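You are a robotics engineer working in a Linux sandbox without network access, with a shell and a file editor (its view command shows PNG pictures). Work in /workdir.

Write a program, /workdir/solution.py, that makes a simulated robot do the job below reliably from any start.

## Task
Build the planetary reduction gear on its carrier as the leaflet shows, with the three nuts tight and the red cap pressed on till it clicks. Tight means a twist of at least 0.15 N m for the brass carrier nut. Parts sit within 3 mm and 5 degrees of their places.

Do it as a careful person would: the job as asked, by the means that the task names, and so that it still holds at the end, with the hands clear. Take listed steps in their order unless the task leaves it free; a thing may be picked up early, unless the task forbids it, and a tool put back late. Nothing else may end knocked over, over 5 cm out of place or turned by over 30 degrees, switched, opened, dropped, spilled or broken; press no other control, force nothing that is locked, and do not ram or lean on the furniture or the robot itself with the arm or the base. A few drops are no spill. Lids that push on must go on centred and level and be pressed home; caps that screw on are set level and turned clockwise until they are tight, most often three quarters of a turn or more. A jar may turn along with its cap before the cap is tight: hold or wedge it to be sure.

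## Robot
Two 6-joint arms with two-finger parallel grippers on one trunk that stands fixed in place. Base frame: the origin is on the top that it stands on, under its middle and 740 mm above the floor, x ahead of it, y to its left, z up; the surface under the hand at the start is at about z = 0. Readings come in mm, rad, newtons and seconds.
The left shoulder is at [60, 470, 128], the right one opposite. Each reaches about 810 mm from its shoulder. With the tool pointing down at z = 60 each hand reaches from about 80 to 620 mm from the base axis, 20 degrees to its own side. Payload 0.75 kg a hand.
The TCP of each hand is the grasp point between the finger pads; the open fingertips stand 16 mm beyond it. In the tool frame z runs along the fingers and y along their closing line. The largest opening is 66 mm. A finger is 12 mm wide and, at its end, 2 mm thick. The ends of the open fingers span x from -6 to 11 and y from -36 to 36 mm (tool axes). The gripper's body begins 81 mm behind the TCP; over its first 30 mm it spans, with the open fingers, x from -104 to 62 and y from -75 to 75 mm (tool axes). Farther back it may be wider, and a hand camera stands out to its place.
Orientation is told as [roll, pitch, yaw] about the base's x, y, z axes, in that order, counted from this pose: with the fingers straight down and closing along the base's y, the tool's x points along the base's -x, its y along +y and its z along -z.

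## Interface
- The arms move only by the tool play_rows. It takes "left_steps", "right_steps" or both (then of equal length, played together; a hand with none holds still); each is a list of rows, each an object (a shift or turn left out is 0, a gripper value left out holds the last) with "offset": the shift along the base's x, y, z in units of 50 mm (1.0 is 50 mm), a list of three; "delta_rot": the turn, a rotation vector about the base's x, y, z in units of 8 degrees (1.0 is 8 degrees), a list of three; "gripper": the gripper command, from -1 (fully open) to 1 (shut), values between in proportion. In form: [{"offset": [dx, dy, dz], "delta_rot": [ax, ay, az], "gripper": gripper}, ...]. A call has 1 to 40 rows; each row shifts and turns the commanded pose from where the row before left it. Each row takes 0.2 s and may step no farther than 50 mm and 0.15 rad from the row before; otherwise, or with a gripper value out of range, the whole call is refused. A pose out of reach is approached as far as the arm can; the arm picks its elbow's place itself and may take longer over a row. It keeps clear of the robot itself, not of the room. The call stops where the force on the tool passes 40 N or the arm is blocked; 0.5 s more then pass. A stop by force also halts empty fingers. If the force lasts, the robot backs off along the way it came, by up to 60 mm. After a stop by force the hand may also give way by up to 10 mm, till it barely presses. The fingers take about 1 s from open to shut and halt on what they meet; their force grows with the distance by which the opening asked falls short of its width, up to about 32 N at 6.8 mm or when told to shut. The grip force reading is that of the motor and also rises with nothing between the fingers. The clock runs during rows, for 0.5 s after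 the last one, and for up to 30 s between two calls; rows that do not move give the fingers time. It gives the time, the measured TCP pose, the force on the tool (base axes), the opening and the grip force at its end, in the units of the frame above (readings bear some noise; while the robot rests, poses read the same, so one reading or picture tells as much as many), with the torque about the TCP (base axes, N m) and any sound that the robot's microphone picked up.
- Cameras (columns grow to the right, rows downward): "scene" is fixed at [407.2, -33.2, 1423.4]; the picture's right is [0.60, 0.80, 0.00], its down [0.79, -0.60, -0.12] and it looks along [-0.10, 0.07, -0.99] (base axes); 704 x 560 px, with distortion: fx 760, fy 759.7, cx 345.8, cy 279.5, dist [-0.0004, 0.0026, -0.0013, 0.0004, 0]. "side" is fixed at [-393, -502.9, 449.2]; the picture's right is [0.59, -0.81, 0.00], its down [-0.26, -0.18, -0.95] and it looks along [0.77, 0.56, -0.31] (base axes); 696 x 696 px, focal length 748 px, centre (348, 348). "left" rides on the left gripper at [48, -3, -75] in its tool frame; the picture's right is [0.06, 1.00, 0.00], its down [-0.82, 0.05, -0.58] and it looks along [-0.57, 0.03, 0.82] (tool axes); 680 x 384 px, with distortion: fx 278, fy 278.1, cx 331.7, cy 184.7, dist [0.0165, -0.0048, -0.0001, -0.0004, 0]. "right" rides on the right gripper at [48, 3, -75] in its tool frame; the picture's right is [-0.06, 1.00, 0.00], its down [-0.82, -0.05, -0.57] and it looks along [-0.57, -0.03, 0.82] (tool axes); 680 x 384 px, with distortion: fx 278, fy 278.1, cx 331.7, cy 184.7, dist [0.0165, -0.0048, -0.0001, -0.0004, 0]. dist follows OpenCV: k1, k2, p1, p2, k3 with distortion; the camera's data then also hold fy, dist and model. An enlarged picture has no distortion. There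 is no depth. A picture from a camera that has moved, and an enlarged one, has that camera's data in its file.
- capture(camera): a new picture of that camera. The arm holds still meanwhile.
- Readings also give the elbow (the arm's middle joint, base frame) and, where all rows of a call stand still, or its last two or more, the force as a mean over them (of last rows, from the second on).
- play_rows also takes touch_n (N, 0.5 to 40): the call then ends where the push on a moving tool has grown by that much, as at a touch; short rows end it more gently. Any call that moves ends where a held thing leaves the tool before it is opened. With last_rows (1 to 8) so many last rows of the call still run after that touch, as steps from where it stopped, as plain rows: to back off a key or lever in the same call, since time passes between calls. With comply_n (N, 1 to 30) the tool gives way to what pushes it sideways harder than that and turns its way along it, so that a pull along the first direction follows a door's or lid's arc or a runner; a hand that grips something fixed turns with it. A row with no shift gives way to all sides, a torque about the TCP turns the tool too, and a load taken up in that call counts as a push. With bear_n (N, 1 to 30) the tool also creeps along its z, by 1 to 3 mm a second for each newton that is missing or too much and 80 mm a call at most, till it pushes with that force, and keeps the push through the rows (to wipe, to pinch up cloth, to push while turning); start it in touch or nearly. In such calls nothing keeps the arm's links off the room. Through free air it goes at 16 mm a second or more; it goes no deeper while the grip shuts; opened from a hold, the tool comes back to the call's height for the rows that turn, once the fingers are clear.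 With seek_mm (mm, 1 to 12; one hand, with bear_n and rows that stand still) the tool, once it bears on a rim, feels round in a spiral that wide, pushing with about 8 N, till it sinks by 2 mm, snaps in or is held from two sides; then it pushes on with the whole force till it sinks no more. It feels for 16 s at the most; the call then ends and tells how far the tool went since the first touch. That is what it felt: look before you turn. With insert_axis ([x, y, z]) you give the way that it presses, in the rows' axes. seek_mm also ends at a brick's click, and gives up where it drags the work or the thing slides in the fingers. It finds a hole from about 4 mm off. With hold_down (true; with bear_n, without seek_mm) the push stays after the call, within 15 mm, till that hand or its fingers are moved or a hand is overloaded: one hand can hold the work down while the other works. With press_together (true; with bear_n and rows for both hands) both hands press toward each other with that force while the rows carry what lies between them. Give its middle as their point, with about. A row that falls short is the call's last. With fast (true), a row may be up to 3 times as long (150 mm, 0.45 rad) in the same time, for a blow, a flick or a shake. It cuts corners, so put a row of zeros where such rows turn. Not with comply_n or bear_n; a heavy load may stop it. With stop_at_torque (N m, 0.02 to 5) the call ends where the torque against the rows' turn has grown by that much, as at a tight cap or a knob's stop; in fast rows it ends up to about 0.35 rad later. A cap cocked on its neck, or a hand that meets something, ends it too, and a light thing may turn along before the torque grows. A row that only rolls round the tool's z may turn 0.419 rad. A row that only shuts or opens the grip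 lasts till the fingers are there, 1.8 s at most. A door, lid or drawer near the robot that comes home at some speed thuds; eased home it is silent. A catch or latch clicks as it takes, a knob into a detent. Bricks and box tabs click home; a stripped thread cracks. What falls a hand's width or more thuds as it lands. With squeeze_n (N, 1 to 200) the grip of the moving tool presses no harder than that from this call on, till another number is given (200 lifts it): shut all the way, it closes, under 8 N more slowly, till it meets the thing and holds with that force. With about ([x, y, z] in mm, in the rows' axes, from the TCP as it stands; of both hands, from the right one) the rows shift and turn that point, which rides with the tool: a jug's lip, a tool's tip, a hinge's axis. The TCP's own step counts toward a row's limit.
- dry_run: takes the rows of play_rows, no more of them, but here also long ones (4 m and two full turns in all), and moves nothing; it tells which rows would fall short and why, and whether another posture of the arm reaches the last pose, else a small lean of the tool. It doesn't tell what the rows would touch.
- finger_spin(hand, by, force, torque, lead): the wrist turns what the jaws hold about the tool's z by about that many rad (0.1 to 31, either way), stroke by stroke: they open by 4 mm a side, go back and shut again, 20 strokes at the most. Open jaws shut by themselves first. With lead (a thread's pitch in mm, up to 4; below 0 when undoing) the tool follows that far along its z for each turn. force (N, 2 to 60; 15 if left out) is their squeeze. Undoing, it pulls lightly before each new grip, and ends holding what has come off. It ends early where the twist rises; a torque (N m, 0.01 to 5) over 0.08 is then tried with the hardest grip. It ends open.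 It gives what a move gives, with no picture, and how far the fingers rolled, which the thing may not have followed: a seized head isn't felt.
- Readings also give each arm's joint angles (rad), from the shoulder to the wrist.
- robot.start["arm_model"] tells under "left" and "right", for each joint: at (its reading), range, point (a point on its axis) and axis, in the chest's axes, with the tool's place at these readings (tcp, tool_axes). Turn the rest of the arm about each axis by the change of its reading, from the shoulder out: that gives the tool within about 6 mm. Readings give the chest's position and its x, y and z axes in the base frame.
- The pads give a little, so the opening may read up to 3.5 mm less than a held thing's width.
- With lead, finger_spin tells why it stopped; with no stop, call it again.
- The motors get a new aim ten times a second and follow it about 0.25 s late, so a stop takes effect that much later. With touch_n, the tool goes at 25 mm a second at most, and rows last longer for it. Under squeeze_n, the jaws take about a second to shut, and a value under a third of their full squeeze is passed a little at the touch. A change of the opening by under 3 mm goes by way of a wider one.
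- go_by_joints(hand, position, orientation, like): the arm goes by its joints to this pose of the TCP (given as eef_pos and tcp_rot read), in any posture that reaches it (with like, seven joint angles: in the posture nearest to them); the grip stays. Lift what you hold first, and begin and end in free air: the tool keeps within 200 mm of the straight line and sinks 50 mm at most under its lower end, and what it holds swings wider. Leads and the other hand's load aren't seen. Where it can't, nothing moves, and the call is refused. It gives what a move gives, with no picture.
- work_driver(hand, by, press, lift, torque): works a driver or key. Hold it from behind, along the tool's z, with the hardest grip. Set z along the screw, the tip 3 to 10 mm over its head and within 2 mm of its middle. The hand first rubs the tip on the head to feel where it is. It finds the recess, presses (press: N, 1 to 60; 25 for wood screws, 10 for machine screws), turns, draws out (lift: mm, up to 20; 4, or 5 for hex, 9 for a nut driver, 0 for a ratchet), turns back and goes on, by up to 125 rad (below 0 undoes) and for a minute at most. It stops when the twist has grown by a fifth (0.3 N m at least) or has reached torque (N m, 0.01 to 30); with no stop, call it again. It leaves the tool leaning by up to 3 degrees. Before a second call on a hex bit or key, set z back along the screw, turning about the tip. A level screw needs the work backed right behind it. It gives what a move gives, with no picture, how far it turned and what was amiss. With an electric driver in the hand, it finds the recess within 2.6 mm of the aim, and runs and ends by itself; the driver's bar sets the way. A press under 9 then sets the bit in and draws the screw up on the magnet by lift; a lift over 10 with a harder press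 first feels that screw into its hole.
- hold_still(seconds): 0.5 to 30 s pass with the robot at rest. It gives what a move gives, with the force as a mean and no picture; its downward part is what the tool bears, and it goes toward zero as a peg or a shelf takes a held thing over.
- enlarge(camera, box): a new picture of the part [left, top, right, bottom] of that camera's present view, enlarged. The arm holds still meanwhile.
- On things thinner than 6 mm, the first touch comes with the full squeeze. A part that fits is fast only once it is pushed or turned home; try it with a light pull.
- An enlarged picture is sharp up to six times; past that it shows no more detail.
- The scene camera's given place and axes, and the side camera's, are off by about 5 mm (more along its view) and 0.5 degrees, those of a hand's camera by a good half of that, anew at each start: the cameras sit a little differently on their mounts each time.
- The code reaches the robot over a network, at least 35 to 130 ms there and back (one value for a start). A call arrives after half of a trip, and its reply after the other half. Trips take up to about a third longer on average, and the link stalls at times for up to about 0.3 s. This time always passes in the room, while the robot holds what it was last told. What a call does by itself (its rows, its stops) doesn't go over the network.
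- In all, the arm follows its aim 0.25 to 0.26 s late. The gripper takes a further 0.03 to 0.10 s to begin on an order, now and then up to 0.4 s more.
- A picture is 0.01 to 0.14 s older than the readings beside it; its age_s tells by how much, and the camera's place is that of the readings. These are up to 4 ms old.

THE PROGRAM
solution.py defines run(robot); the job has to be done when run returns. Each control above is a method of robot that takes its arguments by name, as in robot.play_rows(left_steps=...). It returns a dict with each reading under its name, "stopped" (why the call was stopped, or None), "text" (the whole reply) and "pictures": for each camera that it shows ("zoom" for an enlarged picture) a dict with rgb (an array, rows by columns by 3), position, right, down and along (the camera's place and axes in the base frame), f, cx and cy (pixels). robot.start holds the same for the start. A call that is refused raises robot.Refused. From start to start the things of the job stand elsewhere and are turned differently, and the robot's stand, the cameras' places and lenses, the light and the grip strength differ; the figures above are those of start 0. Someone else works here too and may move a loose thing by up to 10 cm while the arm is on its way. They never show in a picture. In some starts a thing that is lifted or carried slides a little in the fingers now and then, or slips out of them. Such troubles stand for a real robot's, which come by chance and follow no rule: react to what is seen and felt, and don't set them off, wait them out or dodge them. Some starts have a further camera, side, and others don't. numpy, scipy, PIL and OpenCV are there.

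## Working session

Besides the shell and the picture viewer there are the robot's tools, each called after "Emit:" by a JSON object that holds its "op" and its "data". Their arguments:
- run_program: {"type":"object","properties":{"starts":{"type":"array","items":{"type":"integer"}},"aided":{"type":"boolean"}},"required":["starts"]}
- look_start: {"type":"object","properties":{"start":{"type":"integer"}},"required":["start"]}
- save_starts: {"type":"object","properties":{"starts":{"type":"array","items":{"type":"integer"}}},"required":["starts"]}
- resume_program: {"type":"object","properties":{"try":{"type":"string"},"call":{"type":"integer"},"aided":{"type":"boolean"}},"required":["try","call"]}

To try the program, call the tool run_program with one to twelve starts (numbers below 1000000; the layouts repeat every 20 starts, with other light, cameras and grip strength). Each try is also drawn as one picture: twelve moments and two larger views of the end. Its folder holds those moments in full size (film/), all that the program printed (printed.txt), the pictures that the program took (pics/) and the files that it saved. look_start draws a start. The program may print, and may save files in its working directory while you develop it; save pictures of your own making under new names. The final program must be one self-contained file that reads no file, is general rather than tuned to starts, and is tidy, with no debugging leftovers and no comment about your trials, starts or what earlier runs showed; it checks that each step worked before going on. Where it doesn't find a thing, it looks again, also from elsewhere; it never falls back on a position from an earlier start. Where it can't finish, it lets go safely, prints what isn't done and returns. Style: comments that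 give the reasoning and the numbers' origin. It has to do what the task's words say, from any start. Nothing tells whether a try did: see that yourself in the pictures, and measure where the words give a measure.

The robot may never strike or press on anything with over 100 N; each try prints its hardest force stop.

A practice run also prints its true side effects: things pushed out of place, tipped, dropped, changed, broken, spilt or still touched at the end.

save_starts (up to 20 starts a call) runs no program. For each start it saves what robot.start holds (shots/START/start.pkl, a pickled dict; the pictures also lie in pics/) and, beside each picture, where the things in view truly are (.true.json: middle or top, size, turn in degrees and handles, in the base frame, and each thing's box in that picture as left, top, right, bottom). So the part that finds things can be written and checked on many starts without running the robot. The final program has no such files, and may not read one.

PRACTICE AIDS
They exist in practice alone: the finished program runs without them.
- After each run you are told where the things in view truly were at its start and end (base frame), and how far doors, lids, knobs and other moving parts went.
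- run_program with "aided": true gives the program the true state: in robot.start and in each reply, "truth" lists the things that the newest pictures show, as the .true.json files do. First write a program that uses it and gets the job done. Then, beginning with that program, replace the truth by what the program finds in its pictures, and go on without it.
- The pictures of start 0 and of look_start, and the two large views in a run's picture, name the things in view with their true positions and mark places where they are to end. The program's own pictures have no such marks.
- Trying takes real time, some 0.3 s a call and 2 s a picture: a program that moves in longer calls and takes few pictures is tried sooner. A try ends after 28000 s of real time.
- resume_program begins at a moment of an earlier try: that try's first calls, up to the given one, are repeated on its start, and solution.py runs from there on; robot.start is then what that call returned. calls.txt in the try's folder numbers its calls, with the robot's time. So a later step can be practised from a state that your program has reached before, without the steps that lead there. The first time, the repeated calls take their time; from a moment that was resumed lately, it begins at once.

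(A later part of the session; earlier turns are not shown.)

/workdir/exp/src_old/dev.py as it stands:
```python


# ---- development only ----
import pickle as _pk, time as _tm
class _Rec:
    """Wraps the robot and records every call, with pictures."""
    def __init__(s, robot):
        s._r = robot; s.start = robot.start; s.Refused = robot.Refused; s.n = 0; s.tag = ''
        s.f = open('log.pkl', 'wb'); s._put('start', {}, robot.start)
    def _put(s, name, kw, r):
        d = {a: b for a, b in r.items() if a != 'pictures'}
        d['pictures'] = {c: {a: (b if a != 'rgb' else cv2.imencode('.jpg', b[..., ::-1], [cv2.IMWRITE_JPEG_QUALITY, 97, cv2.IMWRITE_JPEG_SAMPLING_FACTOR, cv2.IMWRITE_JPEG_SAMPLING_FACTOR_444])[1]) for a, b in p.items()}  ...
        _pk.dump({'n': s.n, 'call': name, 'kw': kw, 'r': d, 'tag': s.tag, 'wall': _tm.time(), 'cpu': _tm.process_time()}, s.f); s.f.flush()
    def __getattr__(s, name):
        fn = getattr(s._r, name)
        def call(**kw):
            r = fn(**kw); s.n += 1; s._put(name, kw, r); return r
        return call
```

View /workdir/runs/013_start17/film.png

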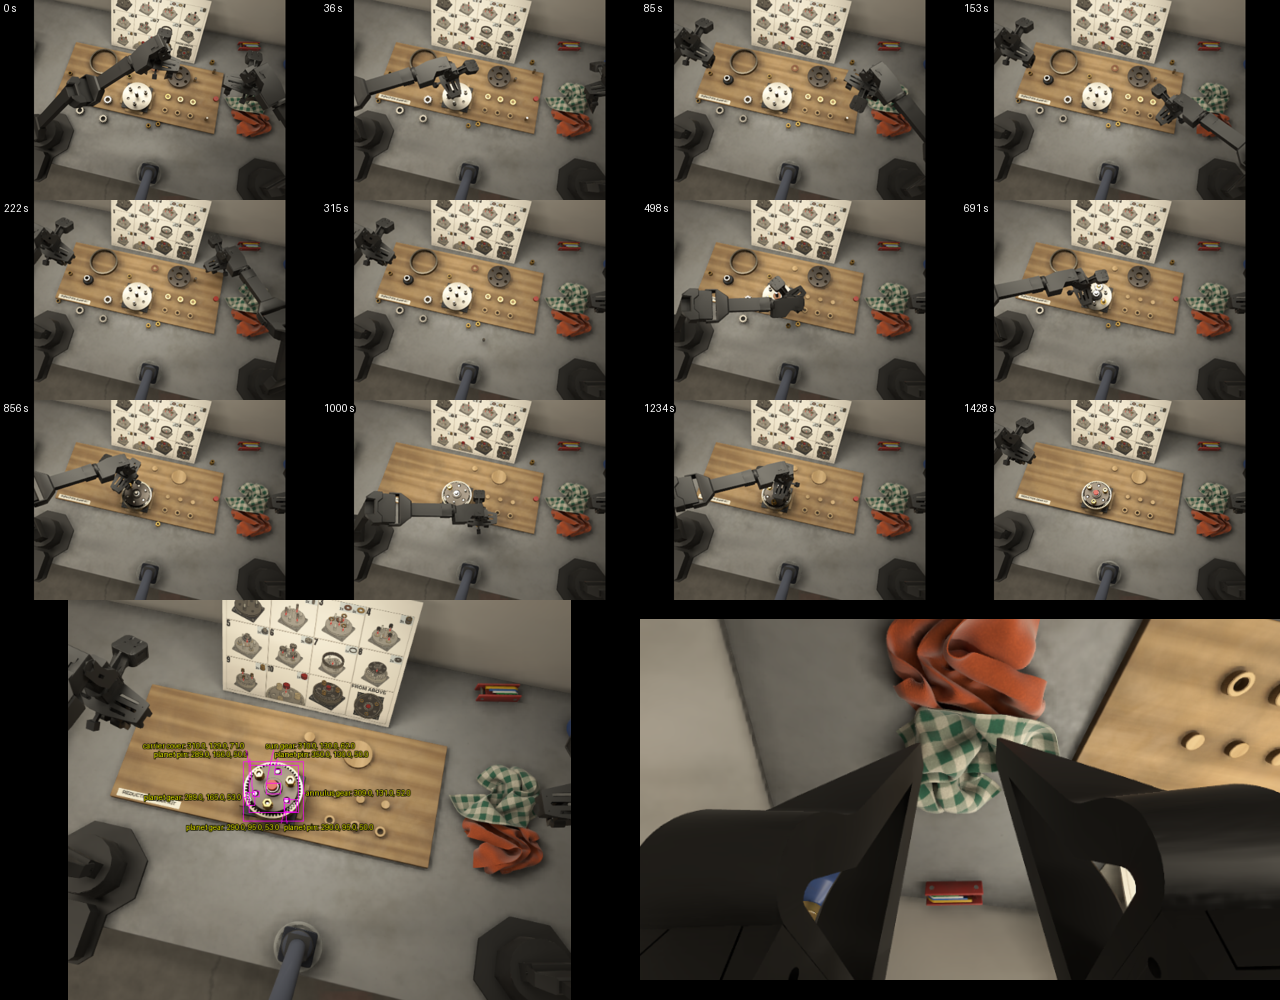

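```bash
cd /workdir; ls; wc -l src/*.py; ls runs | tail -30; cat tools/build.sh
```

```text
exp
pics
runs
shots
solution.py
src
start0
tools
view
   107 src/a_base.py
   300 src/b_vision.py
   105 src/c_parts.py
   251 src/d_arm.py
    60 src/dev.py
   188 src/e_bench.py
   169 src/f_look.py
   257 src/g_find.py
   237 src/h_plan.py
   310 src/i_work.py
   126 src/j_job.py
  2110 total
004_start24
004_start4
005_start24
005_start4
006_start1
006_start2
006_start24
006_start4
007_start4
008_start24
008_start4
008_start44
008_start64
009_start24
009_start4
009_start44
009_start64
010_start24
010_start4
010_start44
010_start64
011_start24
012_start0
012_start19
012_start3
012_start9
013_start0
013_start13
013_start17
013_start4
#!/bin/sh
# build.sh [extra.py]: development build;  build.sh final: the tidy program
cd /workdir
if [ "$1" = final ]; then cat src/[a-z]_*.py | grep -v '#dev$' > solution.py
else cat src/[a-z]_*.py src/dev.py $1 > solution.py; fi
python -c "exec(open('solution.py').read())" && wc -l solution.py
```

```bash
cd /workdir; cat src/a_base.py src/d_arm.py
```

```text
import functools
import math

import cv2
import numpy as np
from scipy.spatial.transform import Rotation

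cv2.setNumThreads(1)
X, Y, Z = np.eye(3)
DEG = np.pi / 180


class Setback(Exception):
    """A step went wrong in a way that another try may mend."""


class Trouble(Exception):
    """Something that the program can't get past."""


# --------------------------------------------------------------------------------------------
# Poses: 4 x 4 matrices, mm and rad
# --------------------------------------------------------------------------------------------

def turn(vector):
    return cv2.Rodrigues(np.asarray(vector, float))[0]


def about_z(a):
    c, s = math.cos(a), math.sin(a)
    return np.array([[c, -s, 0], [s, c, 0], [0, 0, 1]])


def about_y(a):
    c, s = math.cos(a), math.sin(a)
    return np.array([[c, 0, s], [0, 1, 0], [-s, 0, c]])


def turn_vector(R):
    return Rotation.from_matrix(R).as_rotvec()


def pose(p=(0, 0, 0), R=None):
    T = np.eye(4)
    T[:3, 3] = p
    if R is not None:
        T[:3, :3] = R
    return T


def inv(T):
    return pose(-T[:3, :3].T @ T[:3, 3], T[:3, :3].T)


def apply(T, points):
    return np.asarray(points, float) @ T[:3, :3].T + T[:3, 3]


def nudged(T, step):
    """T shifted and turned by six numbers in its own axes."""
    return T @ pose(step[:3], turn(step[3:]))


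def step_between(A, B):
    D = inv(A) @ B
    return np.r_[D[:3, 3], turn_vector(D[:3, :3])]


def carried(T):
    """Takes a small step of a frame to the step of a frame that rides on it at T."""
    back = T[:3, :3].T
    return np.block([[back, back @ np.cross(np.eye(3), T[:3, 3]).T], [np.zeros((3, 3)), back]])


def between(A, B, share):
    return nudged(A, share * step_between(A, B))


def moved(T, shift):
    """T shifted in the base's axes."""
    return pose(T[:3, 3] + shift, T[:3, :3])


def unit(v):
    return np.asarray(v, float) / max(np.linalg.norm(v), 1e-9)


def wrap(a, period=2 * np.pi):
    return (a + period / 2) % period - period / 2


def polar(radius, angle, z=0.0):
    return np.array([radius * np.cos(angle), radius * np.sin(angle), z])


def circle(radius, z):
    return np.array([polar(radius, a, z) for a in np.linspace(0, 2 * np.pi, 12 + int(radius / 2), endpoint=False)])


def heading(v):
    return float(np.arctan2(v[1], v[0]))


def align(a, b):
    """The smallest turn that takes direction a to direction b."""
    axis = np.cross(a, b)
    return turn(unit(axis) * np.arctan2(np.linalg.norm(axis), np.dot(a, b)))


# --------------------------------------------------------------------------------------------
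# An arm: its true pose from its readings, and moves that allow for its soft, sticky joints
# --------------------------------------------------------------------------------------------

DOWN = np.diag([-1.0, 1.0, -1.0])  # the tool's axes at roll = pitch = yaw = 0
TIP = np.array([3.4, 0.0, 16.0])   # the middle between the fingertips, in the tool's axes
WIDEST = 66.0
STIFFNESS = np.array([60, 200, 170, 20, 35, 10])  # N m per rad, from the joints' give under load


class Arm:
    """Joints are counted as: heading, upper arm from upright, elbow bend, roll, pitch, spin."""

    def __init__(self, robot, side):
        self.robot, self.side = robot, side
        start = robot.start
        model = start['arm_model'][side]
        shoulder, elbow, wrist = np.array(model['point'])[[1, 3, 5]]
        self.shoulder = shoulder + start['chest position']
        self.lengths = np.linalg.norm([elbow - shoulder, wrist - elbow, model['tcp'] - wrist], axis=1)
        crook = math.acos(unit(elbow - shoulder)[2]) - model['at'][1]  # the upper arm isn't straight
        self.limits = np.array(model['range'])[[0, 1, 3, 4, 5, 6]] + np.outer([0, crook, -crook, 0, 0, 0], [1, 1])
        self.heard = ''
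        self.take_in(start)
        self.drawn_mount = inv(self.frames(self.q)[0]) @ camera_pose(start['pictures'][side])
        self.errors = np.zeros(15)  # six joint zeros, the give of three joints, the camera's seat
        # Command less reading, per joint (mrad): friction, friction under load, sag, a constant.
        # These are typical values; the arm learns its own as it moves. The first six numbers of
        # the doubt are for the commanded pose itself, which the robot doesn't tell.
        self.lag = np.array([[4.7, 1, 5, 2.5, 1.5, 5.5], [0, 12, 1.5, 0, 1, 0], [0, -16, -12, -8, -4, 0], [0] * 6]) / 1000
        self.doubt = np.diag(np.r_[np.zeros(6), np.repeat([1.5, 2.5, 7, 2], 6) / 1000] ** 2)
        self.load = 0.0                    # what pulls the hand down (N); below 0 it presses
        self.held, self.hold = None, None  # the kind of part in the hand, and its pose in the tool's axes
        self.lose_aim()
        self.opening = self.width

    def frames(self, q):
        """The tool's pose, and each joint's axis and a point on it."""
        waist = about_z(q[0])
        upper = waist @ about_y(q[1])
        fore = upper @ about_y(q[2])
        rolled = fore @ about_z(q[3])
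        tool = rolled @ about_y(q[4]) @ about_z(q[5])
        elbow = self.shoulder + self.lengths[0] * upper[:, 2]
        wrist = elbow + self.lengths[1] * fore[:, 2]
        return (pose(wrist + self.lengths[2] * tool[:, 2], tool),
                np.array([Z, waist[:, 1], waist[:, 1], fore[:, 2], rolled[:, 1], tool[:, 2]]),
                np.array([self.shoulder, self.shoulder, elbow, wrist, wrist, wrist]))

    def angles(self, T):
        """The joints, elbow up, that put the tool at T or stretch toward it."""
        a, b, c = self.lengths
        x, y, z = T[:3, 3] - c * T[:3, 2] - self.shoulder
        out = math.hypot(x, y)
        bend = math.acos(min(1.0, max(-1.0, (out * out + z * z - a * a - b * b) / (2 * a * b))))
        upper = math.atan2(out, z) - math.atan2(b * math.sin(bend), a + b * math.cos(bend))
        W = (about_z(math.atan2(y, x)) @ about_y(upper + bend)).T @ T[:3, :3]
        return np.array([math.atan2(y, x), upper, bend, math.atan2(W[1, 2], W[0, 2]),
                         math.acos(min(1.0, max(-1.0, W[2, 2]))), math.atan2(W[2, 1], -W[2, 0])])

    def weights(self, q):
        """The arm's own weight on each joint, as a share of about the most that it gets."""
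        fore = math.sin(q[1] + q[2])
        hand = fore * math.cos(q[4]) + math.cos(q[1] + q[2]) * math.sin(q[4]) * math.cos(q[3])
        return np.array([0, 0.55 * math.sin(q[1]) + 0.55 * fore + 0.15 * hand, fore + 0.3 * hand,
                         -fore * math.sin(q[4]) * math.sin(q[3]),
                         math.cos(q[1] + q[2]) * math.sin(q[4]) + fore * math.cos(q[4]) * math.cos(q[3]), 0])

    def true_angles(self, q):
        give = np.zeros(6)
        give[[1, 2, 4]] = self.errors[6:9]
        return q + self.errors[:6] + give * self.weights(q)

    def tool(self, q=None):
        """Where the tool truly is."""
        return self.frames(self.true_angles(self.q if q is None else q))[0]

    def solve(self, T):
        """The readings at which the tool is truly at T."""
        true = q = self.angles(T)
        for _ in range(3):
            q = q + true - self.true_angles(q)
        return q

    def slack(self, q):
        """How far (rad) q keeps from the joints' ends, from a straight elbow or wrist, and from
        poking the elbow out to the side, where a wall may be."""
        outward = np.sign(self.shoulder[1]) * math.sin(q[0]) * math.sin(q[1])
        return min((q - self.limits[:, 0]).min(), (self.limits[:, 1] - q).min(), q[2] - 0.35, q[4] - 0.2,
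                   2.0 - abs(q[3]), 2 * (0.25 - outward))

    def strain(self, T):
        """A cost that grows as the arm nears the end of its reach, where it is soft and inexact."""
        slack = self.slack(self.solve(T))
        return np.inf if slack < 0.02 else 1.5 * math.exp(-slack / 0.2)

    @property
    def mount(self):
        return nudged(self.drawn_mount, self.errors[9:])

    @property
    def has_it(self):
        """Whether the fingers are shut on something as wide as what they took; the pads give by 3.5 mm."""
        return self.held is not None and -6 < self.width - self.held.span(self.hold) < 4

    def take_in(self, reply):
        self.reply = reply
        R = Rotation.from_euler('xyz', reply[self.side + '_tcp_rot']).as_matrix() @ DOWN
        self.q = self.angles(pose(reply[self.side + '_eef_pos'], R))
        self.width = reply[self.side + '_grip_width']
        self.heard += str(reply.get('heard', ''))

    def rates(self, q):
        """How the tool moves, in its own axes, with each joint."""
        T, axes, points = self.frames(q)
        return np.vstack([(np.cross(axes, T[:3, 3] - points) @ T[:3, :3]).T, (axes @ T[:3, :3]).T])

    def causes(self, q, lean):
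        weights = self.weights(q)
        return np.array([lean, lean * np.abs(weights), weights, np.ones(6)])

    def command(self, q, lean):
        aim = q + (self.lag * self.causes(q, lean)).sum(0)
        if self.load:
            T, axes, points = self.frames(q)
            aim += self.load * np.cross(axes, T[:3, 3] - points)[:, 2] / 1000 / STIFFNESS
        return aim

    def learn(self, slid):
        """A Kalman step from the joints that slid to rest in free air."""
        T = self.frames(self.aim)[0]
        joints = np.linalg.inv(self.rates(self.aim))
        joints[:, :3] = joints[:, :3] @ T[:3, :3].T
        H = np.hstack([-joints] + [np.diag(row) for row in self.causes(self.q, self.lean)])[slid]
        # The motors' aim wanders by some mrad in the tool's turn, far less in its place.
        noise = (joints * np.repeat([0.3, 0.0035], 3) ** 2) @ joints.T + 0.0012 ** 2 * np.eye(6)
        self.unsure(0.15, 0.0005)
        gain = self.doubt @ H.T @ np.linalg.inv(H @ self.doubt @ H.T + noise[np.ix_(slid, slid)])
        change = gain @ (self.aim - self.command(self.q, self.lean))[slid]
        self.doubt -= gain @ H @ self.doubt
        self.lag += change[6:].reshape(4, 6)
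        self.aim = self.angles(pose(T[:3, 3] + change[:3], T[:3, :3] @ turn(change[3:6])))

    def unsure(self, shift, angle):
        self.doubt[:6, :6] += np.diag(np.repeat([shift, angle], 3) ** 2)

    def bear(self, load):
        self.unsure(0.4 * abs(load - self.load), 0)
        self.load = load

    def lose_aim(self):
        """The robot has set its command by itself, to about where the arm is."""
        self.lean = np.zeros(6)
        self.aim = self.command(self.q, self.lean)
        self.unsure(8, 0.02)

    def play(self, rows, **options):
        try:
            self.take_in(self.robot.play_rows(**{self.side + '_steps': rows}, **options))
        except self.robot.Refused as refusal:
            raise Setback(f'a move was refused: {refusal}') from refusal
        if self.reply['stopped']:
            self.lose_aim()
            raise Setback(self.reply['stopped'])

    def send(self, aims, opening=None):
        """Plays joint commands as rows."""
        rows = []
        last = self.frames(self.aim)[0]
        for aim in aims:
            T = self.frames(aim)[0]
            shift, spin = T[:3, 3] - last[:3, 3], turn_vector(T[:3, :3] @ last[:3, :3].T)
            parts = int(max(np.linalg.norm(shift) / 49, np.linalg.norm(spin) / 0.148)) + 1
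            rows += [{'offset': list(shift / parts / 50), 'delta_rot': list(spin / parts / (8 * DEG))}] * parts
            last = T
        if opening is not None:
            self.opening = opening
            rows[0] = dict(rows[0], gripper=float(np.clip(1 - 2 * opening / WIDEST, -1, 1)))
        for first in range(0, len(rows), 40):
            self.play(rows[first:first + 40])
        self.aim = aims[-1]

    def leg(self, start, end, straight, speed):
        """Joint readings, one a row, that ease from start to end; speed is in mm a row."""
        A, B = self.tool(start), self.tool(end)
        step = step_between(A, B)
        turned = max(np.linalg.norm(step[3:]), np.abs(end - start).max())
        rows = max(np.linalg.norm(step[:3]) / speed, turned / min(0.135, speed / 200))
        pace = np.minimum(np.arange(1, int(rows) + 4), 3.0)
        pace = np.minimum(pace, pace[::-1] - 0.5)
        shares = np.cumsum(pace) / pace.sum()
        if straight:
            return [self.solve(nudged(A, share * step)) for share in shares[:-1]] + [end]
        return [start + share * (end - start) for share in shares]

    def follow(self, path, free=True, opening=None):
        """Leads each joint by its friction in the way that it has to go. free: nothing is touched."""
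        aims, last, run = [], self.q, np.zeros(6)
        for q in path:
            step = q - last
            lean = np.where(np.abs(step) > 1e-5, np.sign(step), self.lean)
            run = np.where(lean == self.lean, run, 0) + np.abs(step)
            self.lean, last = lean, q
            aims.append(self.command(q, lean))
        self.send(aims + aims[-1:], opening)
        if free:
            self.learn(run > 0.008)

    def move(self, T, speed=30.0, straight=True, **options):
        self.follow(self.leg(self.q, self.solve(T), straight, speed), **options)

    def miss(self, T):
        return self.tool()[:3, 3] - T[:3, 3]

    def settle(self, T, tolerance, tries=3):
        """Brings the tool to T within the tolerance (mm). Joints stick in small corrections, so
        each new try takes a run-up from above and from one side."""
        self.move(T, 8)
        run_up = self.solve(moved(T, 6 * Z + 4 * unit(np.cross(Z, T[:3, 3] - self.shoulder))))
        for _ in range(tries):
            DEV.note('  settle', self.miss(T))  #dev
            if np.linalg.norm(self.miss(T) * (1, 1, 0.5)) < tolerance:
                return
            self.follow(self.leg(self.q, run_up, True, 8)[1:] + self.leg(run_up, self.solve(T), True, 8))
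        DEV.note('  settle', self.miss(T), 'gave up')  #dev
        if np.linalg.norm(self.miss(T)) > 3.5:
            raise Setback('the hand did not get to its place')

    def relax(self):
        """Takes away any push that the hand has on what it touches."""
        self.bear(0)
        self.follow([self.q], free=False)

    def grip(self, opening):
        self.send([self.aim], opening)

    def roll(self, angle, step=0.4, torque=None):
        """Turns the last joint alone, by step a row. Tells whether it met the torque (N m)."""
        count = max(int(np.ceil(abs(angle) / step)), 1)
        row = {'delta_rot': list(self.frames(self.aim)[0][:3, 2] * angle / count / (8 * DEG))}
        try:
            self.play([row] * count + [{}], **({'stop_at_torque': torque} if torque else {}))
        except Setback as stop:
            if torque and 'torque' in str(stop):
                return True
            raise
        self.aim = self.aim + (0, 0, 0, 0, 0, angle)
        self.lean[5] = np.sign(angle)
        return False
```

```bash
cd /workdir; cat src/b_vision.py src/c_parts.py
```

```text
# --------------------------------------------------------------------------------------------
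# Seeing: edge models of known things are fitted to the sharp edges of a picture. Bare metal
# mirrors whatever is round it, so its outline is trusted and its shade is not.
# --------------------------------------------------------------------------------------------

class Shape:
    """The edges that a thing shows, and the upright cylinders with which it hides others."""

    def __init__(self):
        self.points, self.along, self.length = np.zeros((0, 3)), np.zeros((0, 3)), np.zeros(0)
        self.faces = np.zeros((0, 2, 3))  # an edge shows only if one of its two faces does
        self.rods, self.solids = [], []

    def _add(self, points, along, length, faces=None):
        self.points = np.vstack([self.points, points])
        self.along = np.vstack([self.along, along])
        self.length = np.r_[self.length, np.full(len(points), length)]
        self.faces = np.vstack([self.faces, np.zeros((len(points), 2, 3)) if faces is None else faces])
        return self

    def ring(self, r, z, at=(0, 0), weight=1.0, slopes=None):
        """slopes: how far the normals of its two faces lean outward from straight up."""
        n = 32 if r < 8 else 48 if r < 25 else 128
        a = (np.arange(n) + 0.5) * 2 * np.pi / n
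        out = np.c_[np.cos(a), np.sin(a), np.zeros(n)]
        faces = None if slopes is None else np.stack([out * np.sin(s) + Z * np.cos(s) for s in slopes], 1)
        return self._add(r * out + (at[0], at[1], z), np.cross(Z, out), weight * 2 * np.pi * r / n, faces)

    def tube(self, r, z0, z1, bevel, at=(0, 0), bore=0.0, bore_bevel=0.0, foot=True):
        """A turned body with bevelled edges; r may be 0 for a bore alone."""
        for radius, cut, way in ((r, bevel, 1), (bore, bore_bevel, -1)):
            if radius:
                lean = way * np.pi / 4
                self.ring(radius - way * cut, z1, at, slopes=(0, lean))
                self.ring(radius, z1 - cut, at, slopes=(lean, 2 * lean))
                if foot:
                    self.ring(radius, z0 + cut, at, slopes=(2 * lean, 3 * lean))
                    self.ring(radius - way * cut, z0, at, slopes=(3 * lean, 4 * lean))
        if r:
            self.rod(r, z0 + bevel * foot, z1 - bevel, at)
            self.solid(r, z0 + bevel * foot, z1 - bevel, at, [(at[0], at[1], bore)] if bore else [])
        return self

    def line(self, a, b, n=6, faces=None, weight=1.0):
        a, b = np.array(a, float), np.array(b, float)
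        return self._add(a + np.outer((np.arange(n) + 0.5) / n, b - a), np.tile(unit(b - a), (n, 1)),
                         weight * np.linalg.norm(b - a) / n, None if faces is None else np.tile(faces, (n, 1, 1)))

    def block(self, corners, z0, z1, n=6, weight=1.0):
        """A prism on corners that run anticlockwise."""
        corners = [np.array([x, y, 0.0]) for x, y, *_ in corners]
        walls = [unit(np.cross(b - a, Z)) for a, b in zip(corners, corners[1:] + corners[:1])]
        for k, (a, b) in enumerate(zip(corners, corners[1:] + corners[:1])):
            self.line(a + z1 * Z, b + z1 * Z, n, (walls[k], Z), weight)
            self.line(a + z0 * Z, b + z0 * Z, n, (walls[k], walls[k]), weight / 2)
            self.line(a + z0 * Z, a + z1 * Z, 8, (walls[k - 1], walls[k]), weight / 2)
        return self

    def teeth(self, count, z, flank, face=1):
        """A gear's face; flank lists (radius, half thickness) from a tooth's root to its tip."""
        side = [(r, math.asin(half / r)) for r, half in flank]
        tooth = [(r, -a) for r, a in side] + side[::-1]
        corners = [polar(r, a + 2 * np.pi * k / count, z) for k in range(count) for r, a in tooth]
        for a, b in zip(corners, corners[1:] + corners[:1]):
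            self.line(a, b, 1, (face * Z, face * Z))
        return self

    def rod(self, r, z0, z1, at=(0, 0)):
        """The two sides of a cylinder's outline, which depend on where it is seen from."""
        self.rods.append((at[0], at[1], r, z0, z1))
        return self

    def solid(self, r, z0, z1, at=(0, 0), holes=()):
        self.solids.append((at[0], at[1], r, z0, z1, holes))
        return self

    def hides(self, points, eye):
        """Which points are hidden from the eye (both in this shape's axes)."""
        ray = eye - points
        rise = np.where(np.abs(ray[:, 2]) < 1e-6, 1e-6, ray[:, 2])
        flat = np.maximum((ray[:, :2] ** 2).sum(1), 1e-9)
        hidden = np.zeros(len(points), bool)
        skin = 0.06  # an edge must not be hidden by the face that it lies on
        for x, y, r, z0, z1, holes in self.solids:
            ta, tb = (z0 + skin - points[:, 2]) / rise, (z1 - skin - points[:, 2]) / rise
            t0, t1 = np.maximum(np.minimum(ta, tb), 0), np.minimum(np.maximum(ta, tb), 1)
            off = points[:, :2] - (x, y)
            t = np.clip(-(off * ray[:, :2]).sum(1) / flat, t0, np.maximum(t0, t1))
            hit = (t1 > t0) & (((off + t[:, None] * ray[:, :2]) ** 2).sum(1) < (r - skin) ** 2)
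            for hx, hy, hr in holes:
                off = points[:, :2] - (hx, hy)
                ends = [((off + s[:, None] * ray[:, :2]) ** 2).sum(1) for s in (t0, t1)]
                hit &= np.maximum(*ends) > (hr + skin) ** 2
            hidden |= hit
        return hidden

    def edges(self, eye):
        """Points, directions and lengths of the edges seen from the eye."""
        facing = (np.einsum('ifk,ik->if', self.faces, eye - self.points) >= 0).any(1)
        points, along, length = [self.points[facing]], [self.along[facing]], [self.length[facing]]
        for x, y, r, z0, z1 in self.rods:
            off = eye[:2] - (x, y)
            if np.hypot(*off) > r:
                n = 6 if z1 - z0 < 8 else 16
                z = z0 + (np.arange(n) + 0.5) * (z1 - z0) / n
                for side in (-1, 1):
                    foot = polar(r, heading(off) + side * np.arccos(r / np.hypot(*off))) + (x, y, 0)
                    points.append(foot + np.outer(z, Z))
                    along.append(np.tile(Z, (n, 1)))
                    length.append(np.full(n, (z1 - z0) / n))
        points, along, length = np.vstack(points), np.vstack(along), np.concatenate(length)
        seen = ~self.hides(points, eye)
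        return points[seen], along[seen], length[seen]


def camera_pose(picture):
    axes = np.array([picture['right'], picture['down'], picture['along']], float).T
    return pose(picture['position'], Rotation.from_matrix(axes).as_matrix())


class View:
    """A picture without distortion, with the strength and direction of its edges."""
    BINS = 8

    def __init__(self, picture, T=None):
        self.rgb, self.T = picture['rgb'], T  # T: where the camera truly is
        self.f, self.centre = float(picture['f']), np.array([picture['cx'], picture['cy']], float)
        if 'dist' in picture:
            K = np.array([[self.f, 0, self.centre[0]], [0, picture['fy'], self.centre[1]], [0, 0, 1]])
            pinhole = np.array([[self.f, 0, self.centre[0]], [0, self.f, self.centre[1]], [0, 0, 1]])
            maps = cv2.initUndistortRectifyMap(K, np.asarray(picture['dist'], float), None, pinhole,
                                               self.rgb.shape[1::-1], cv2.CV_32FC1)
            self.rgb = cv2.remap(self.rgb, *maps, cv2.INTER_LINEAR, borderMode=cv2.BORDER_REPLICATE)
        self.size = np.array(self.rgb.shape[1::-1])
        self.blind = np.zeros(self.rgb.shape[:2], np.uint8)  # where the fingers are
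        self.hiders = []                                     # (shape, pose in the camera's axes)
        # The root evens out the grain between dark and bright places.
        smooth = cv2.GaussianBlur(np.sqrt(self.rgb.astype(np.float32) + 8), (0, 0), 0.8)
        gx, gy = (cv2.Scharr(smooth, cv2.CV_32F, *d, scale=1 / 32) for d in ((1, 0), (0, 1)))
        self.tensor = np.dstack([(gx * gx).sum(2), (gx * gy).sum(2), (gy * gy).sum(2)])
        self.floor = 14 * float(np.median((self.tensor[::4, ::4, 0] + self.tensor[::4, ::4, 2]))) + 0.004
        self._maps = {}

    def project(self, points):
        return self.centre + self.f * points[..., :2] / np.maximum(points[..., 2:], 1e-3)

    def pixel(self, points):
        """Where points of the base frame are in the picture."""
        return self.project(apply(inv(self.T), points))

    def place(self, pixel, height):
        """The point at this height that a pixel shows."""
        ray = self.T[:3, :3] @ np.r_[(pixel - self.centre) / self.f, 1.0]
        return self.T[:3, 3] + ray * (height - self.T[2, 3]) / ray[2]

    def scale(self, point):
        """Pixels to the mm at a point of the base frame."""
        return self.f / max(apply(inv(self.T), point)[2], 20)

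    def silhouette(self, points, margin=0):
        """The pixels within the hull of these points (camera's axes)."""
        hull = cv2.convexHull(np.clip(self.project(points), -1e5, 1e5).astype(np.int32))
        mask = cv2.fillConvexPoly(np.zeros_like(self.blind), hull, 1)
        return cv2.polylines(mask, [hull], True, 1, 2 * margin + 1) > 0

    def ignore(self, mask):
        self.blind[mask] = 1
        for maps in self._maps.values():
            maps[:, mask] = 0

    def ignore_line(self, ends, margin):
        """Keeps a known straight edge (base frame) out of the slides, but not the edges that cross it."""
        P = apply(inv(self.T), np.linspace(*ends, 30))
        P = P[P[:, 2] > 40]
        if len(P) > 1:
            a, b = self.project(P[[0, -1]])
            k = round((heading(b - a) + np.pi / 2) * self.BINS / np.pi)
            band = self.silhouette(P, margin)
            for near in (k - 1, k, k + 1):
                self.direction_maps(2)[near % self.BINS][band] = 0

    def outline(self, shape, T, whole=False):
        """The edges of shape at T (camera's axes) that this picture should show, and their share of all."""
        points, along, length = shape.edges(inv(T)[:3, 3])
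        P, D = apply(T, points), along @ T[:3, :3].T
        uv = self.project(P)
        keep = (P[:, 2] > 20) & (uv > 3).all(1) & (uv < self.size - 4).all(1)
        if not whole:
            keep[keep] = self.blind[uv[keep, 1].astype(int), uv[keep, 0].astype(int)] == 0
        for other, where in self.hiders:
            if keep.any():
                back = inv(where)
                keep[keep] = ~other.hides(apply(back, P[keep]), back[:3, 3])
        share = length[keep].sum() / max(length.sum(), 1e-9)
        points, P, D, uv, length = points[keep], P[keep], D[keep], uv[keep], length[keep]
        tangent = self.f * (D[:, :2] - P[:, :2] * D[:, 2:] / P[:, 2:]) / P[:, 2:]
        scale = np.maximum(np.linalg.norm(tangent, axis=1), 1e-6)
        normal = np.c_[-tangent[:, 1], tangent[:, 0]] / scale[:, None]
        return points, P, uv, normal, length * scale, share

    def crossings(self, uv, normal, reach):
        """Along each normal: where edges of that direction cross it, and how clear each is."""
        s = np.arange(-np.ceil(reach) - 1, np.ceil(reach) + 1.1, 1.0, dtype=np.float32)
        at = (uv[:, None, :] + s[None, :, None] * normal[:, None, :]).astype(np.float32)
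        t = cv2.remap(self.tensor, at[..., 0], at[..., 1], cv2.INTER_LINEAR)
        nx, ny = normal[:, :1], normal[:, 1:]
        power = np.maximum(t[..., 0] * nx * nx + 2 * t[..., 1] * nx * ny + t[..., 2] * ny * ny, 0)
        g = np.sqrt(power)
        before, mid, after = g[:, :-2], g[:, 1:-1], g[:, 2:]
        peak = (mid >= before) & (mid > after)
        shift = 0.5 * (before - after) / np.minimum(before - 2 * mid + after, -1e-9)
        square = (power / (t[..., 0] + t[..., 2] + 1e-9))[:, 1:-1] ** 4
        clear = np.where(peak, square * mid ** 2 / (mid ** 2 + self.floor), 0)
        return s[1:-1] + np.where(peak, shift, 0), clear

    def direction_maps(self, slack):
        """Per direction: how clear an edge of that direction lies within slack pixels."""
        if slack not in self._maps:
            a, b, c = cv2.split(self.tensor)
            power = a + c
            g = np.sqrt(power)
            sharp = np.clip(3 * (g - cv2.blur(g, (7, 7))) / (g + 1e-6), 0, 1)  # not soft shadows
            clear = sharp * power / (power + self.floor)
            cos2, sin2 = (a - c) / (power + 1e-9), 2 * b / (power + 1e-9)
            kernel = np.ones((2 * slack + 1,) * 2, np.uint8)
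            maps = []
            for k in range(self.BINS):
                angle = 2 * np.pi * k / self.BINS
                fits = np.clip((cos2 * np.float32(np.cos(angle)) + sin2 * np.float32(np.sin(angle)) - 0.6) / 0.3, 0, 1)
                maps.append(cv2.blur(cv2.dilate(clear * fits, kernel), (3, 3)))
            self._maps[slack] = np.array(maps) * (self.blind == 0)
            self._maps[slack][:, [0, -1]] = self._maps[slack][:, :, [0, -1]] = 0
        return self._maps[slack]

    def slide(self, shape, T, reach, slack=2, most=120):
        """Slides the outline over the picture: the best score and the shift (pixels) that gave it."""
        _, _, uv, normal, length, share = self.outline(shape, T, whole=True)
        if share < 0.15:
            return 0.0, np.zeros(2)
        marks = np.searchsorted(np.cumsum(length), (np.arange(most) + 0.5) * length.sum() / most)
        uv, normal = uv[marks], normal[marks]
        k = np.round(np.arctan2(normal[:, 1], normal[:, 0]) * self.BINS / np.pi).astype(int) % self.BINS
        steps = np.arange(-(reach // slack), reach // slack + 1).astype(int) * slack
        u = np.clip(np.round(uv[:, :1]).astype(int) + steps, 0, self.size[0] - 1)
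        v = np.clip(np.round(uv[:, 1:]).astype(int) + steps, 0, self.size[1] - 1)
        score = self.direction_maps(slack)[k[:, None, None], v[:, :, None], u[:, None, :]].mean(0)
        row, column = np.unravel_index(score.argmax(), score.shape)
        return float(score[row, column]), steps[[column, row]]

    def fit(self, shape, T, doubt, reach=8.0, expected=None):
        """Moves T till the outline lies on the picture's edges.

        doubt is the covariance of T's step from expected. The pull of each edge fades with its
        distance, over a range that narrows from reach to a pixel.
        """
        expected = T if expected is None else expected
        belief = np.linalg.inv(doubt)
        ranges = [reach]
        while ranges[-1] > 1.0:
            ranges.append(max(ranges[-1] / 2, 1.0))
        for width in ranges + [1.0]:
            points, P, uv, normal, length, share = self.outline(shape, T)
            if len(uv) < 8:
                return Fit(expected, doubt)
            offsets, clear = self.crossings(uv, normal, 2.5 * width)
            push = self.f * np.c_[normal, -(normal * P[:, :2]).sum(1) / P[:, 2]] / P[:, 2:] @ T[:3, :3]
            J = np.c_[push, np.cross(points, push)]
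            count = length / 12  # errors along an edge are alike over about 12 pixels
            strayed, step = step_between(expected, T), np.zeros(6)
            for _ in range(4):
                pull = clear * np.exp(-0.5 * ((offsets - (J @ step)[:, None]) / width) ** 2)
                total = pull.sum(1)
                target = (pull * offsets).sum(1) / (total + 1e-9)
                weight = count * total / (total + 0.25) / max(0.7, 0.5 * width) ** 2
                information = J.T @ (weight[:, None] * J) + belief
                step = np.linalg.solve(information, J.T @ (weight * target) - belief @ strayed)
            T = nudged(T, step)
        match = (clear * np.exp(-0.5 * ((offsets - (J @ step)[:, None]) / 1.2) ** 2)).max(1)
        # Straight clutter can match one or two sides of an outline, but not all of them.
        outward = normal * np.sign(((uv - (uv.min(0) + uv.max(0)) / 2) * normal).sum(1))[:, None]
        sides = np.maximum(outward @ polar(1, np.arange(8) * np.pi / 4, np.zeros(8))[:2], 0) ** 4 * length[:, None]
        weakest = (match @ sides / (sides.sum(0) + 0.005 * length.sum())).min()
        return Fit(T, np.linalg.inv(information), match @ length / length.sum(), weakest, length.sum(), share)


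class Fit:
    """A fitted pose and its covariance. share: how much of the outline is in sight; length: that in
    pixels; score: how much of it lies on edges; weakest: the same for its worst side."""

    def __init__(self, T, covariance, score=0.0, weakest=0.0, length=0.0, share=0.0):
        self.T, self.covariance, self.score, self.weakest = T, covariance, score, weakest
        self.length, self.share = length, share


def spread(shifts, turns, T=np.eye(4)):
    """The covariance of a thing at T in a frame that is this unsure (mm and rad, by its axes)."""
    C = carried(T)
    return C @ np.diag(np.r_[np.broadcast_to(shifts, 3), np.broadcast_to(turns, 3)] ** 2) @ C.T


# --------------------------------------------------------------------------------------------
# The kit. Sizes are measured in close-ups. Each part has z along its axis, from its underside.
# --------------------------------------------------------------------------------------------

SIDE = (np.pi / 2, np.pi / 2)  # an edge that shows only with the outer wall
BOARD_TOP, PEG_TOP, DISC_TOP = 12.0, 21.0, 41.0
ORBIT = 40.5                   # pins and studs stand on this circle: module 2.25, 20 + 16 teeth
PINS = [polar(ORBIT, k * 120 * DEG) for k in range(3)]
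STUDS = [polar(ORBIT, (60 + k * 120) * DEG) for k in range(3)]


def carrier_shape():
    """z counts from the top of the disc."""
    shape = Shape().ring(65.74, 0).ring(65.74, -13.56, weight=0.3).solid(65.74, -13.56, 0)
    shape.tube(6.93, 0, 48.33, 1.13, foot=False)
    for pin, stud in zip(PINS, STUDS):
        shape.ring(6.58, 0, pin)
        shape.rod(7.45, 0, 19.57, stud).ring(7.45, 19.57, stud).solid(7.45, 0, 19.57, stud)
        shape.rod(3.94, 19.57, 41.47, stud).ring(3.02, 42.39, stud).solid(3.94, 19.57, 41.47, stud)
    corners = [(1, 1), (-1, 1), (-1, -1), (1, -1)]
    for (a, b), (c, d) in zip(corners, corners[1:] + corners[:1]):
        shape.line((59.66 * a, 59.66 * b, -19.68), (59.66 * c, 59.66 * d, -19.68), 40)
        shape.ring(4.64, -19.68, (52.11 * a, 52.11 * b))
    return shape


def planet_shape():
    shape = Shape().teeth(16, 16, [(15.0, 1.75), (17.95, 1.0), (19.7, 0.35)])
    shape.ring(10.19, 16, slopes=(0, -0.8)).ring(9.7, 0.5, weight=0.5, slopes=(-1.57, -1.57))
    return shape.solid(17, 0, 15.5, holes=[(0, 0, 9.7)])


def sun_shape():
    shape = Shape().teeth(20, 16, [(19.5, 1.77), (22.0, 1.13), (24.25, 0.45)])
    return shape.tube(14, 16, 34.2, 1.2, bore=7.5, bore_bevel=1.2, foot=False).solid(21.5, 0, 15.5, holes=[(0, 0, 7.5)])


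def annulus_shape():
    shape = Shape().teeth(52, 19, [(61.37, 2.17), (58.71, 1.19), (56.63, 0.72)])
    return shape.ring(65.56, 19).ring(65.7, 0, weight=0.3, slopes=SIDE).solid(65.5, 0, 18.7, holes=[(0, 0, 58.5)])


def cover_shape():
    shape = Shape().ring(53.2, 9).ring(53.4, 0.4, weight=0.5, slopes=SIDE).ring(20.1, 18.2).ring(15.43, 18.2)
    for pin, stud in zip(PINS, STUDS):
        shape.ring(7.5, 9, pin, 2).ring(5.64, 9, stud, 2)
    holes = [(0, 0, 15)] + [(*at[:2], 7) for at in PINS] + [(*at[:2], 5.1) for at in STUDS]
    return shape.solid(53.2, 0.4, 9, holes=holes).solid(20.1, 9, 18, holes=holes[:1])


def nut_shape():
    shape = Shape()
    for k in range(6):
        a, b = k * 60 * DEG, (k + 1) * 60 * DEG
        wall, last = polar(1, a + 30 * DEG), polar(1, a - 30 * DEG)
        shape.line(polar(10.2, a, 20), polar(10.2, b, 20), 8, (Z, Z))
        shape.line(polar(10.95, a, 19.4), polar(10.95, b, 19.4), 8, (wall, wall), 0.5)
        shape.line(polar(10.95, a, 2), polar(10.95, a, 19.4), 10, (last, wall), 0.6)
    shape.ring(4.93, 20, slopes=(0, 0)).ring(11.4, 1.6, weight=0.6, slopes=(0, 1.57))
    shape.ring(11.0, 0, slopes=(np.pi, np.pi)).ring(5.5, 0, slopes=(np.pi, np.pi))
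    return shape.solid(9.5, 2, 19.9, holes=[(0, 0, 4.3)]).solid(11, 0.1, 1.6, holes=[(0, 0, 4.3)])


def cap_shape():
    return Shape().tube(11.5, 0, 12.6, 0.7).ring(11.5, 8.7, weight=0.5, slopes=SIDE).ring(7.5, 0, slopes=(np.pi, np.pi))


class Kind:
    """rings: its body as (inner radius, outer radius, bottom, top).
    hold: the width that the fingers take, how high their tips are then, and how far (rad) they
    may slant across the part when it is fitted.
    turns: how many teeth or sides it has, 0 if it is round.
    weight: in N, where it is enough to bend the arm."""

    def __init__(self, name, shape, rings, hold, turns=0, reversible=True, weight=0.0):
        self.name, self.shape, self.rings = name, shape, rings
        self.width, self.hold_height, self.slant = hold
        self.turns, self.reversible, self.weight = turns, reversible, weight
        self.radius, self.height = max(ring[1] for ring in rings), max(ring[3] for ring in rings)
        self.middle = self.height / 2 * Z
        self.points = np.vstack([circle(outer, z) for _, outer, z0, z1 in rings for z in (z0, z1)])

    def span(self, hold):
        """Its width between the fingers, with this pose in the tool's axes."""
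        return self.height if abs(hold[1, 2]) > 0.7 else self.width


CARRIER = carrier_shape()
PIN = Kind('pin', Shape().tube(6, 0, 36, 1.5), [(0, 6, 0, 36)], (12, 23, 0.5))
WASHER = Kind('washer', Shape().tube(13.5, 0, 3, 0.8, bore=6.55, bore_bevel=0.8), [(6.5, 13.5, 0, 3)], (27, -1.2, 0.5))
THRUST = Kind('thrust ring', Shape().tube(17.5, 0, 3, 0.8, bore=7.55, bore_bevel=0.8), [(7.5, 17.5, 0, 3)], (35, -1.2, 0.5))
CAGE = Kind('cage', Shape().tube(9.17, 0, 16.1, 0.6, bore=6.5, bore_bevel=0.6), [(6.5, 9.2, 0, 16.1)], (18.4, 7, 0.5))
SUN = Kind('sun', sun_shape(), [(7.5, 24.5, 0, 16), (7.5, 14, 16, 34.2)], (28, 21, 0.5), 20, False, 1.7)
PLANET = Kind('planet', planet_shape(), [(9.7, 20, 0, 16)], (39.6, 7, 0.33), 16, True, 0.9)
ANNULUS = Kind('annulus', annulus_shape(), [(56.5, 65.7, 0, 19)], (9.2, 6, 0.17), 52, True, 4.3)
COVER = Kind('cover', cover_shape(), [(15, 53.5, 0, 9), (15, 20.5, 9, 18.2)], (41, 11.5, 0.5), 3, False, 5.5)
NUT = Kind('nut', nut_shape(), [(4, 11.2, 0, 20)], (19.5, 10, 0), 6, False)
CAP = Kind('cap', cap_shape(), [(0, 11.5, 0, 12.6)], (23, 4, 0.33), 0, False)
# The board has three empty wooden sockets, and pegs that lift the flat parts.
SOCKET = Kind('socket', Shape().ring(12, 10).ring(6.7, 10).ring(12, 0, weight=0.5, slopes=SIDE).solid(12, 0, 10, holes=[(0, 0, 6.7)]),
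              [(6.7, 12, 0, 10)], (24, 5, 0))
KIT = {ANNULUS: 1, COVER: 1, SUN: 1, PLANET: 3, THRUST: 1, WASHER: 3, NUT: 3, CAP: 1, CAGE: 3, PIN: 3, SOCKET: 3}
PEGGED = (WASHER, THRUST, COVER)
```

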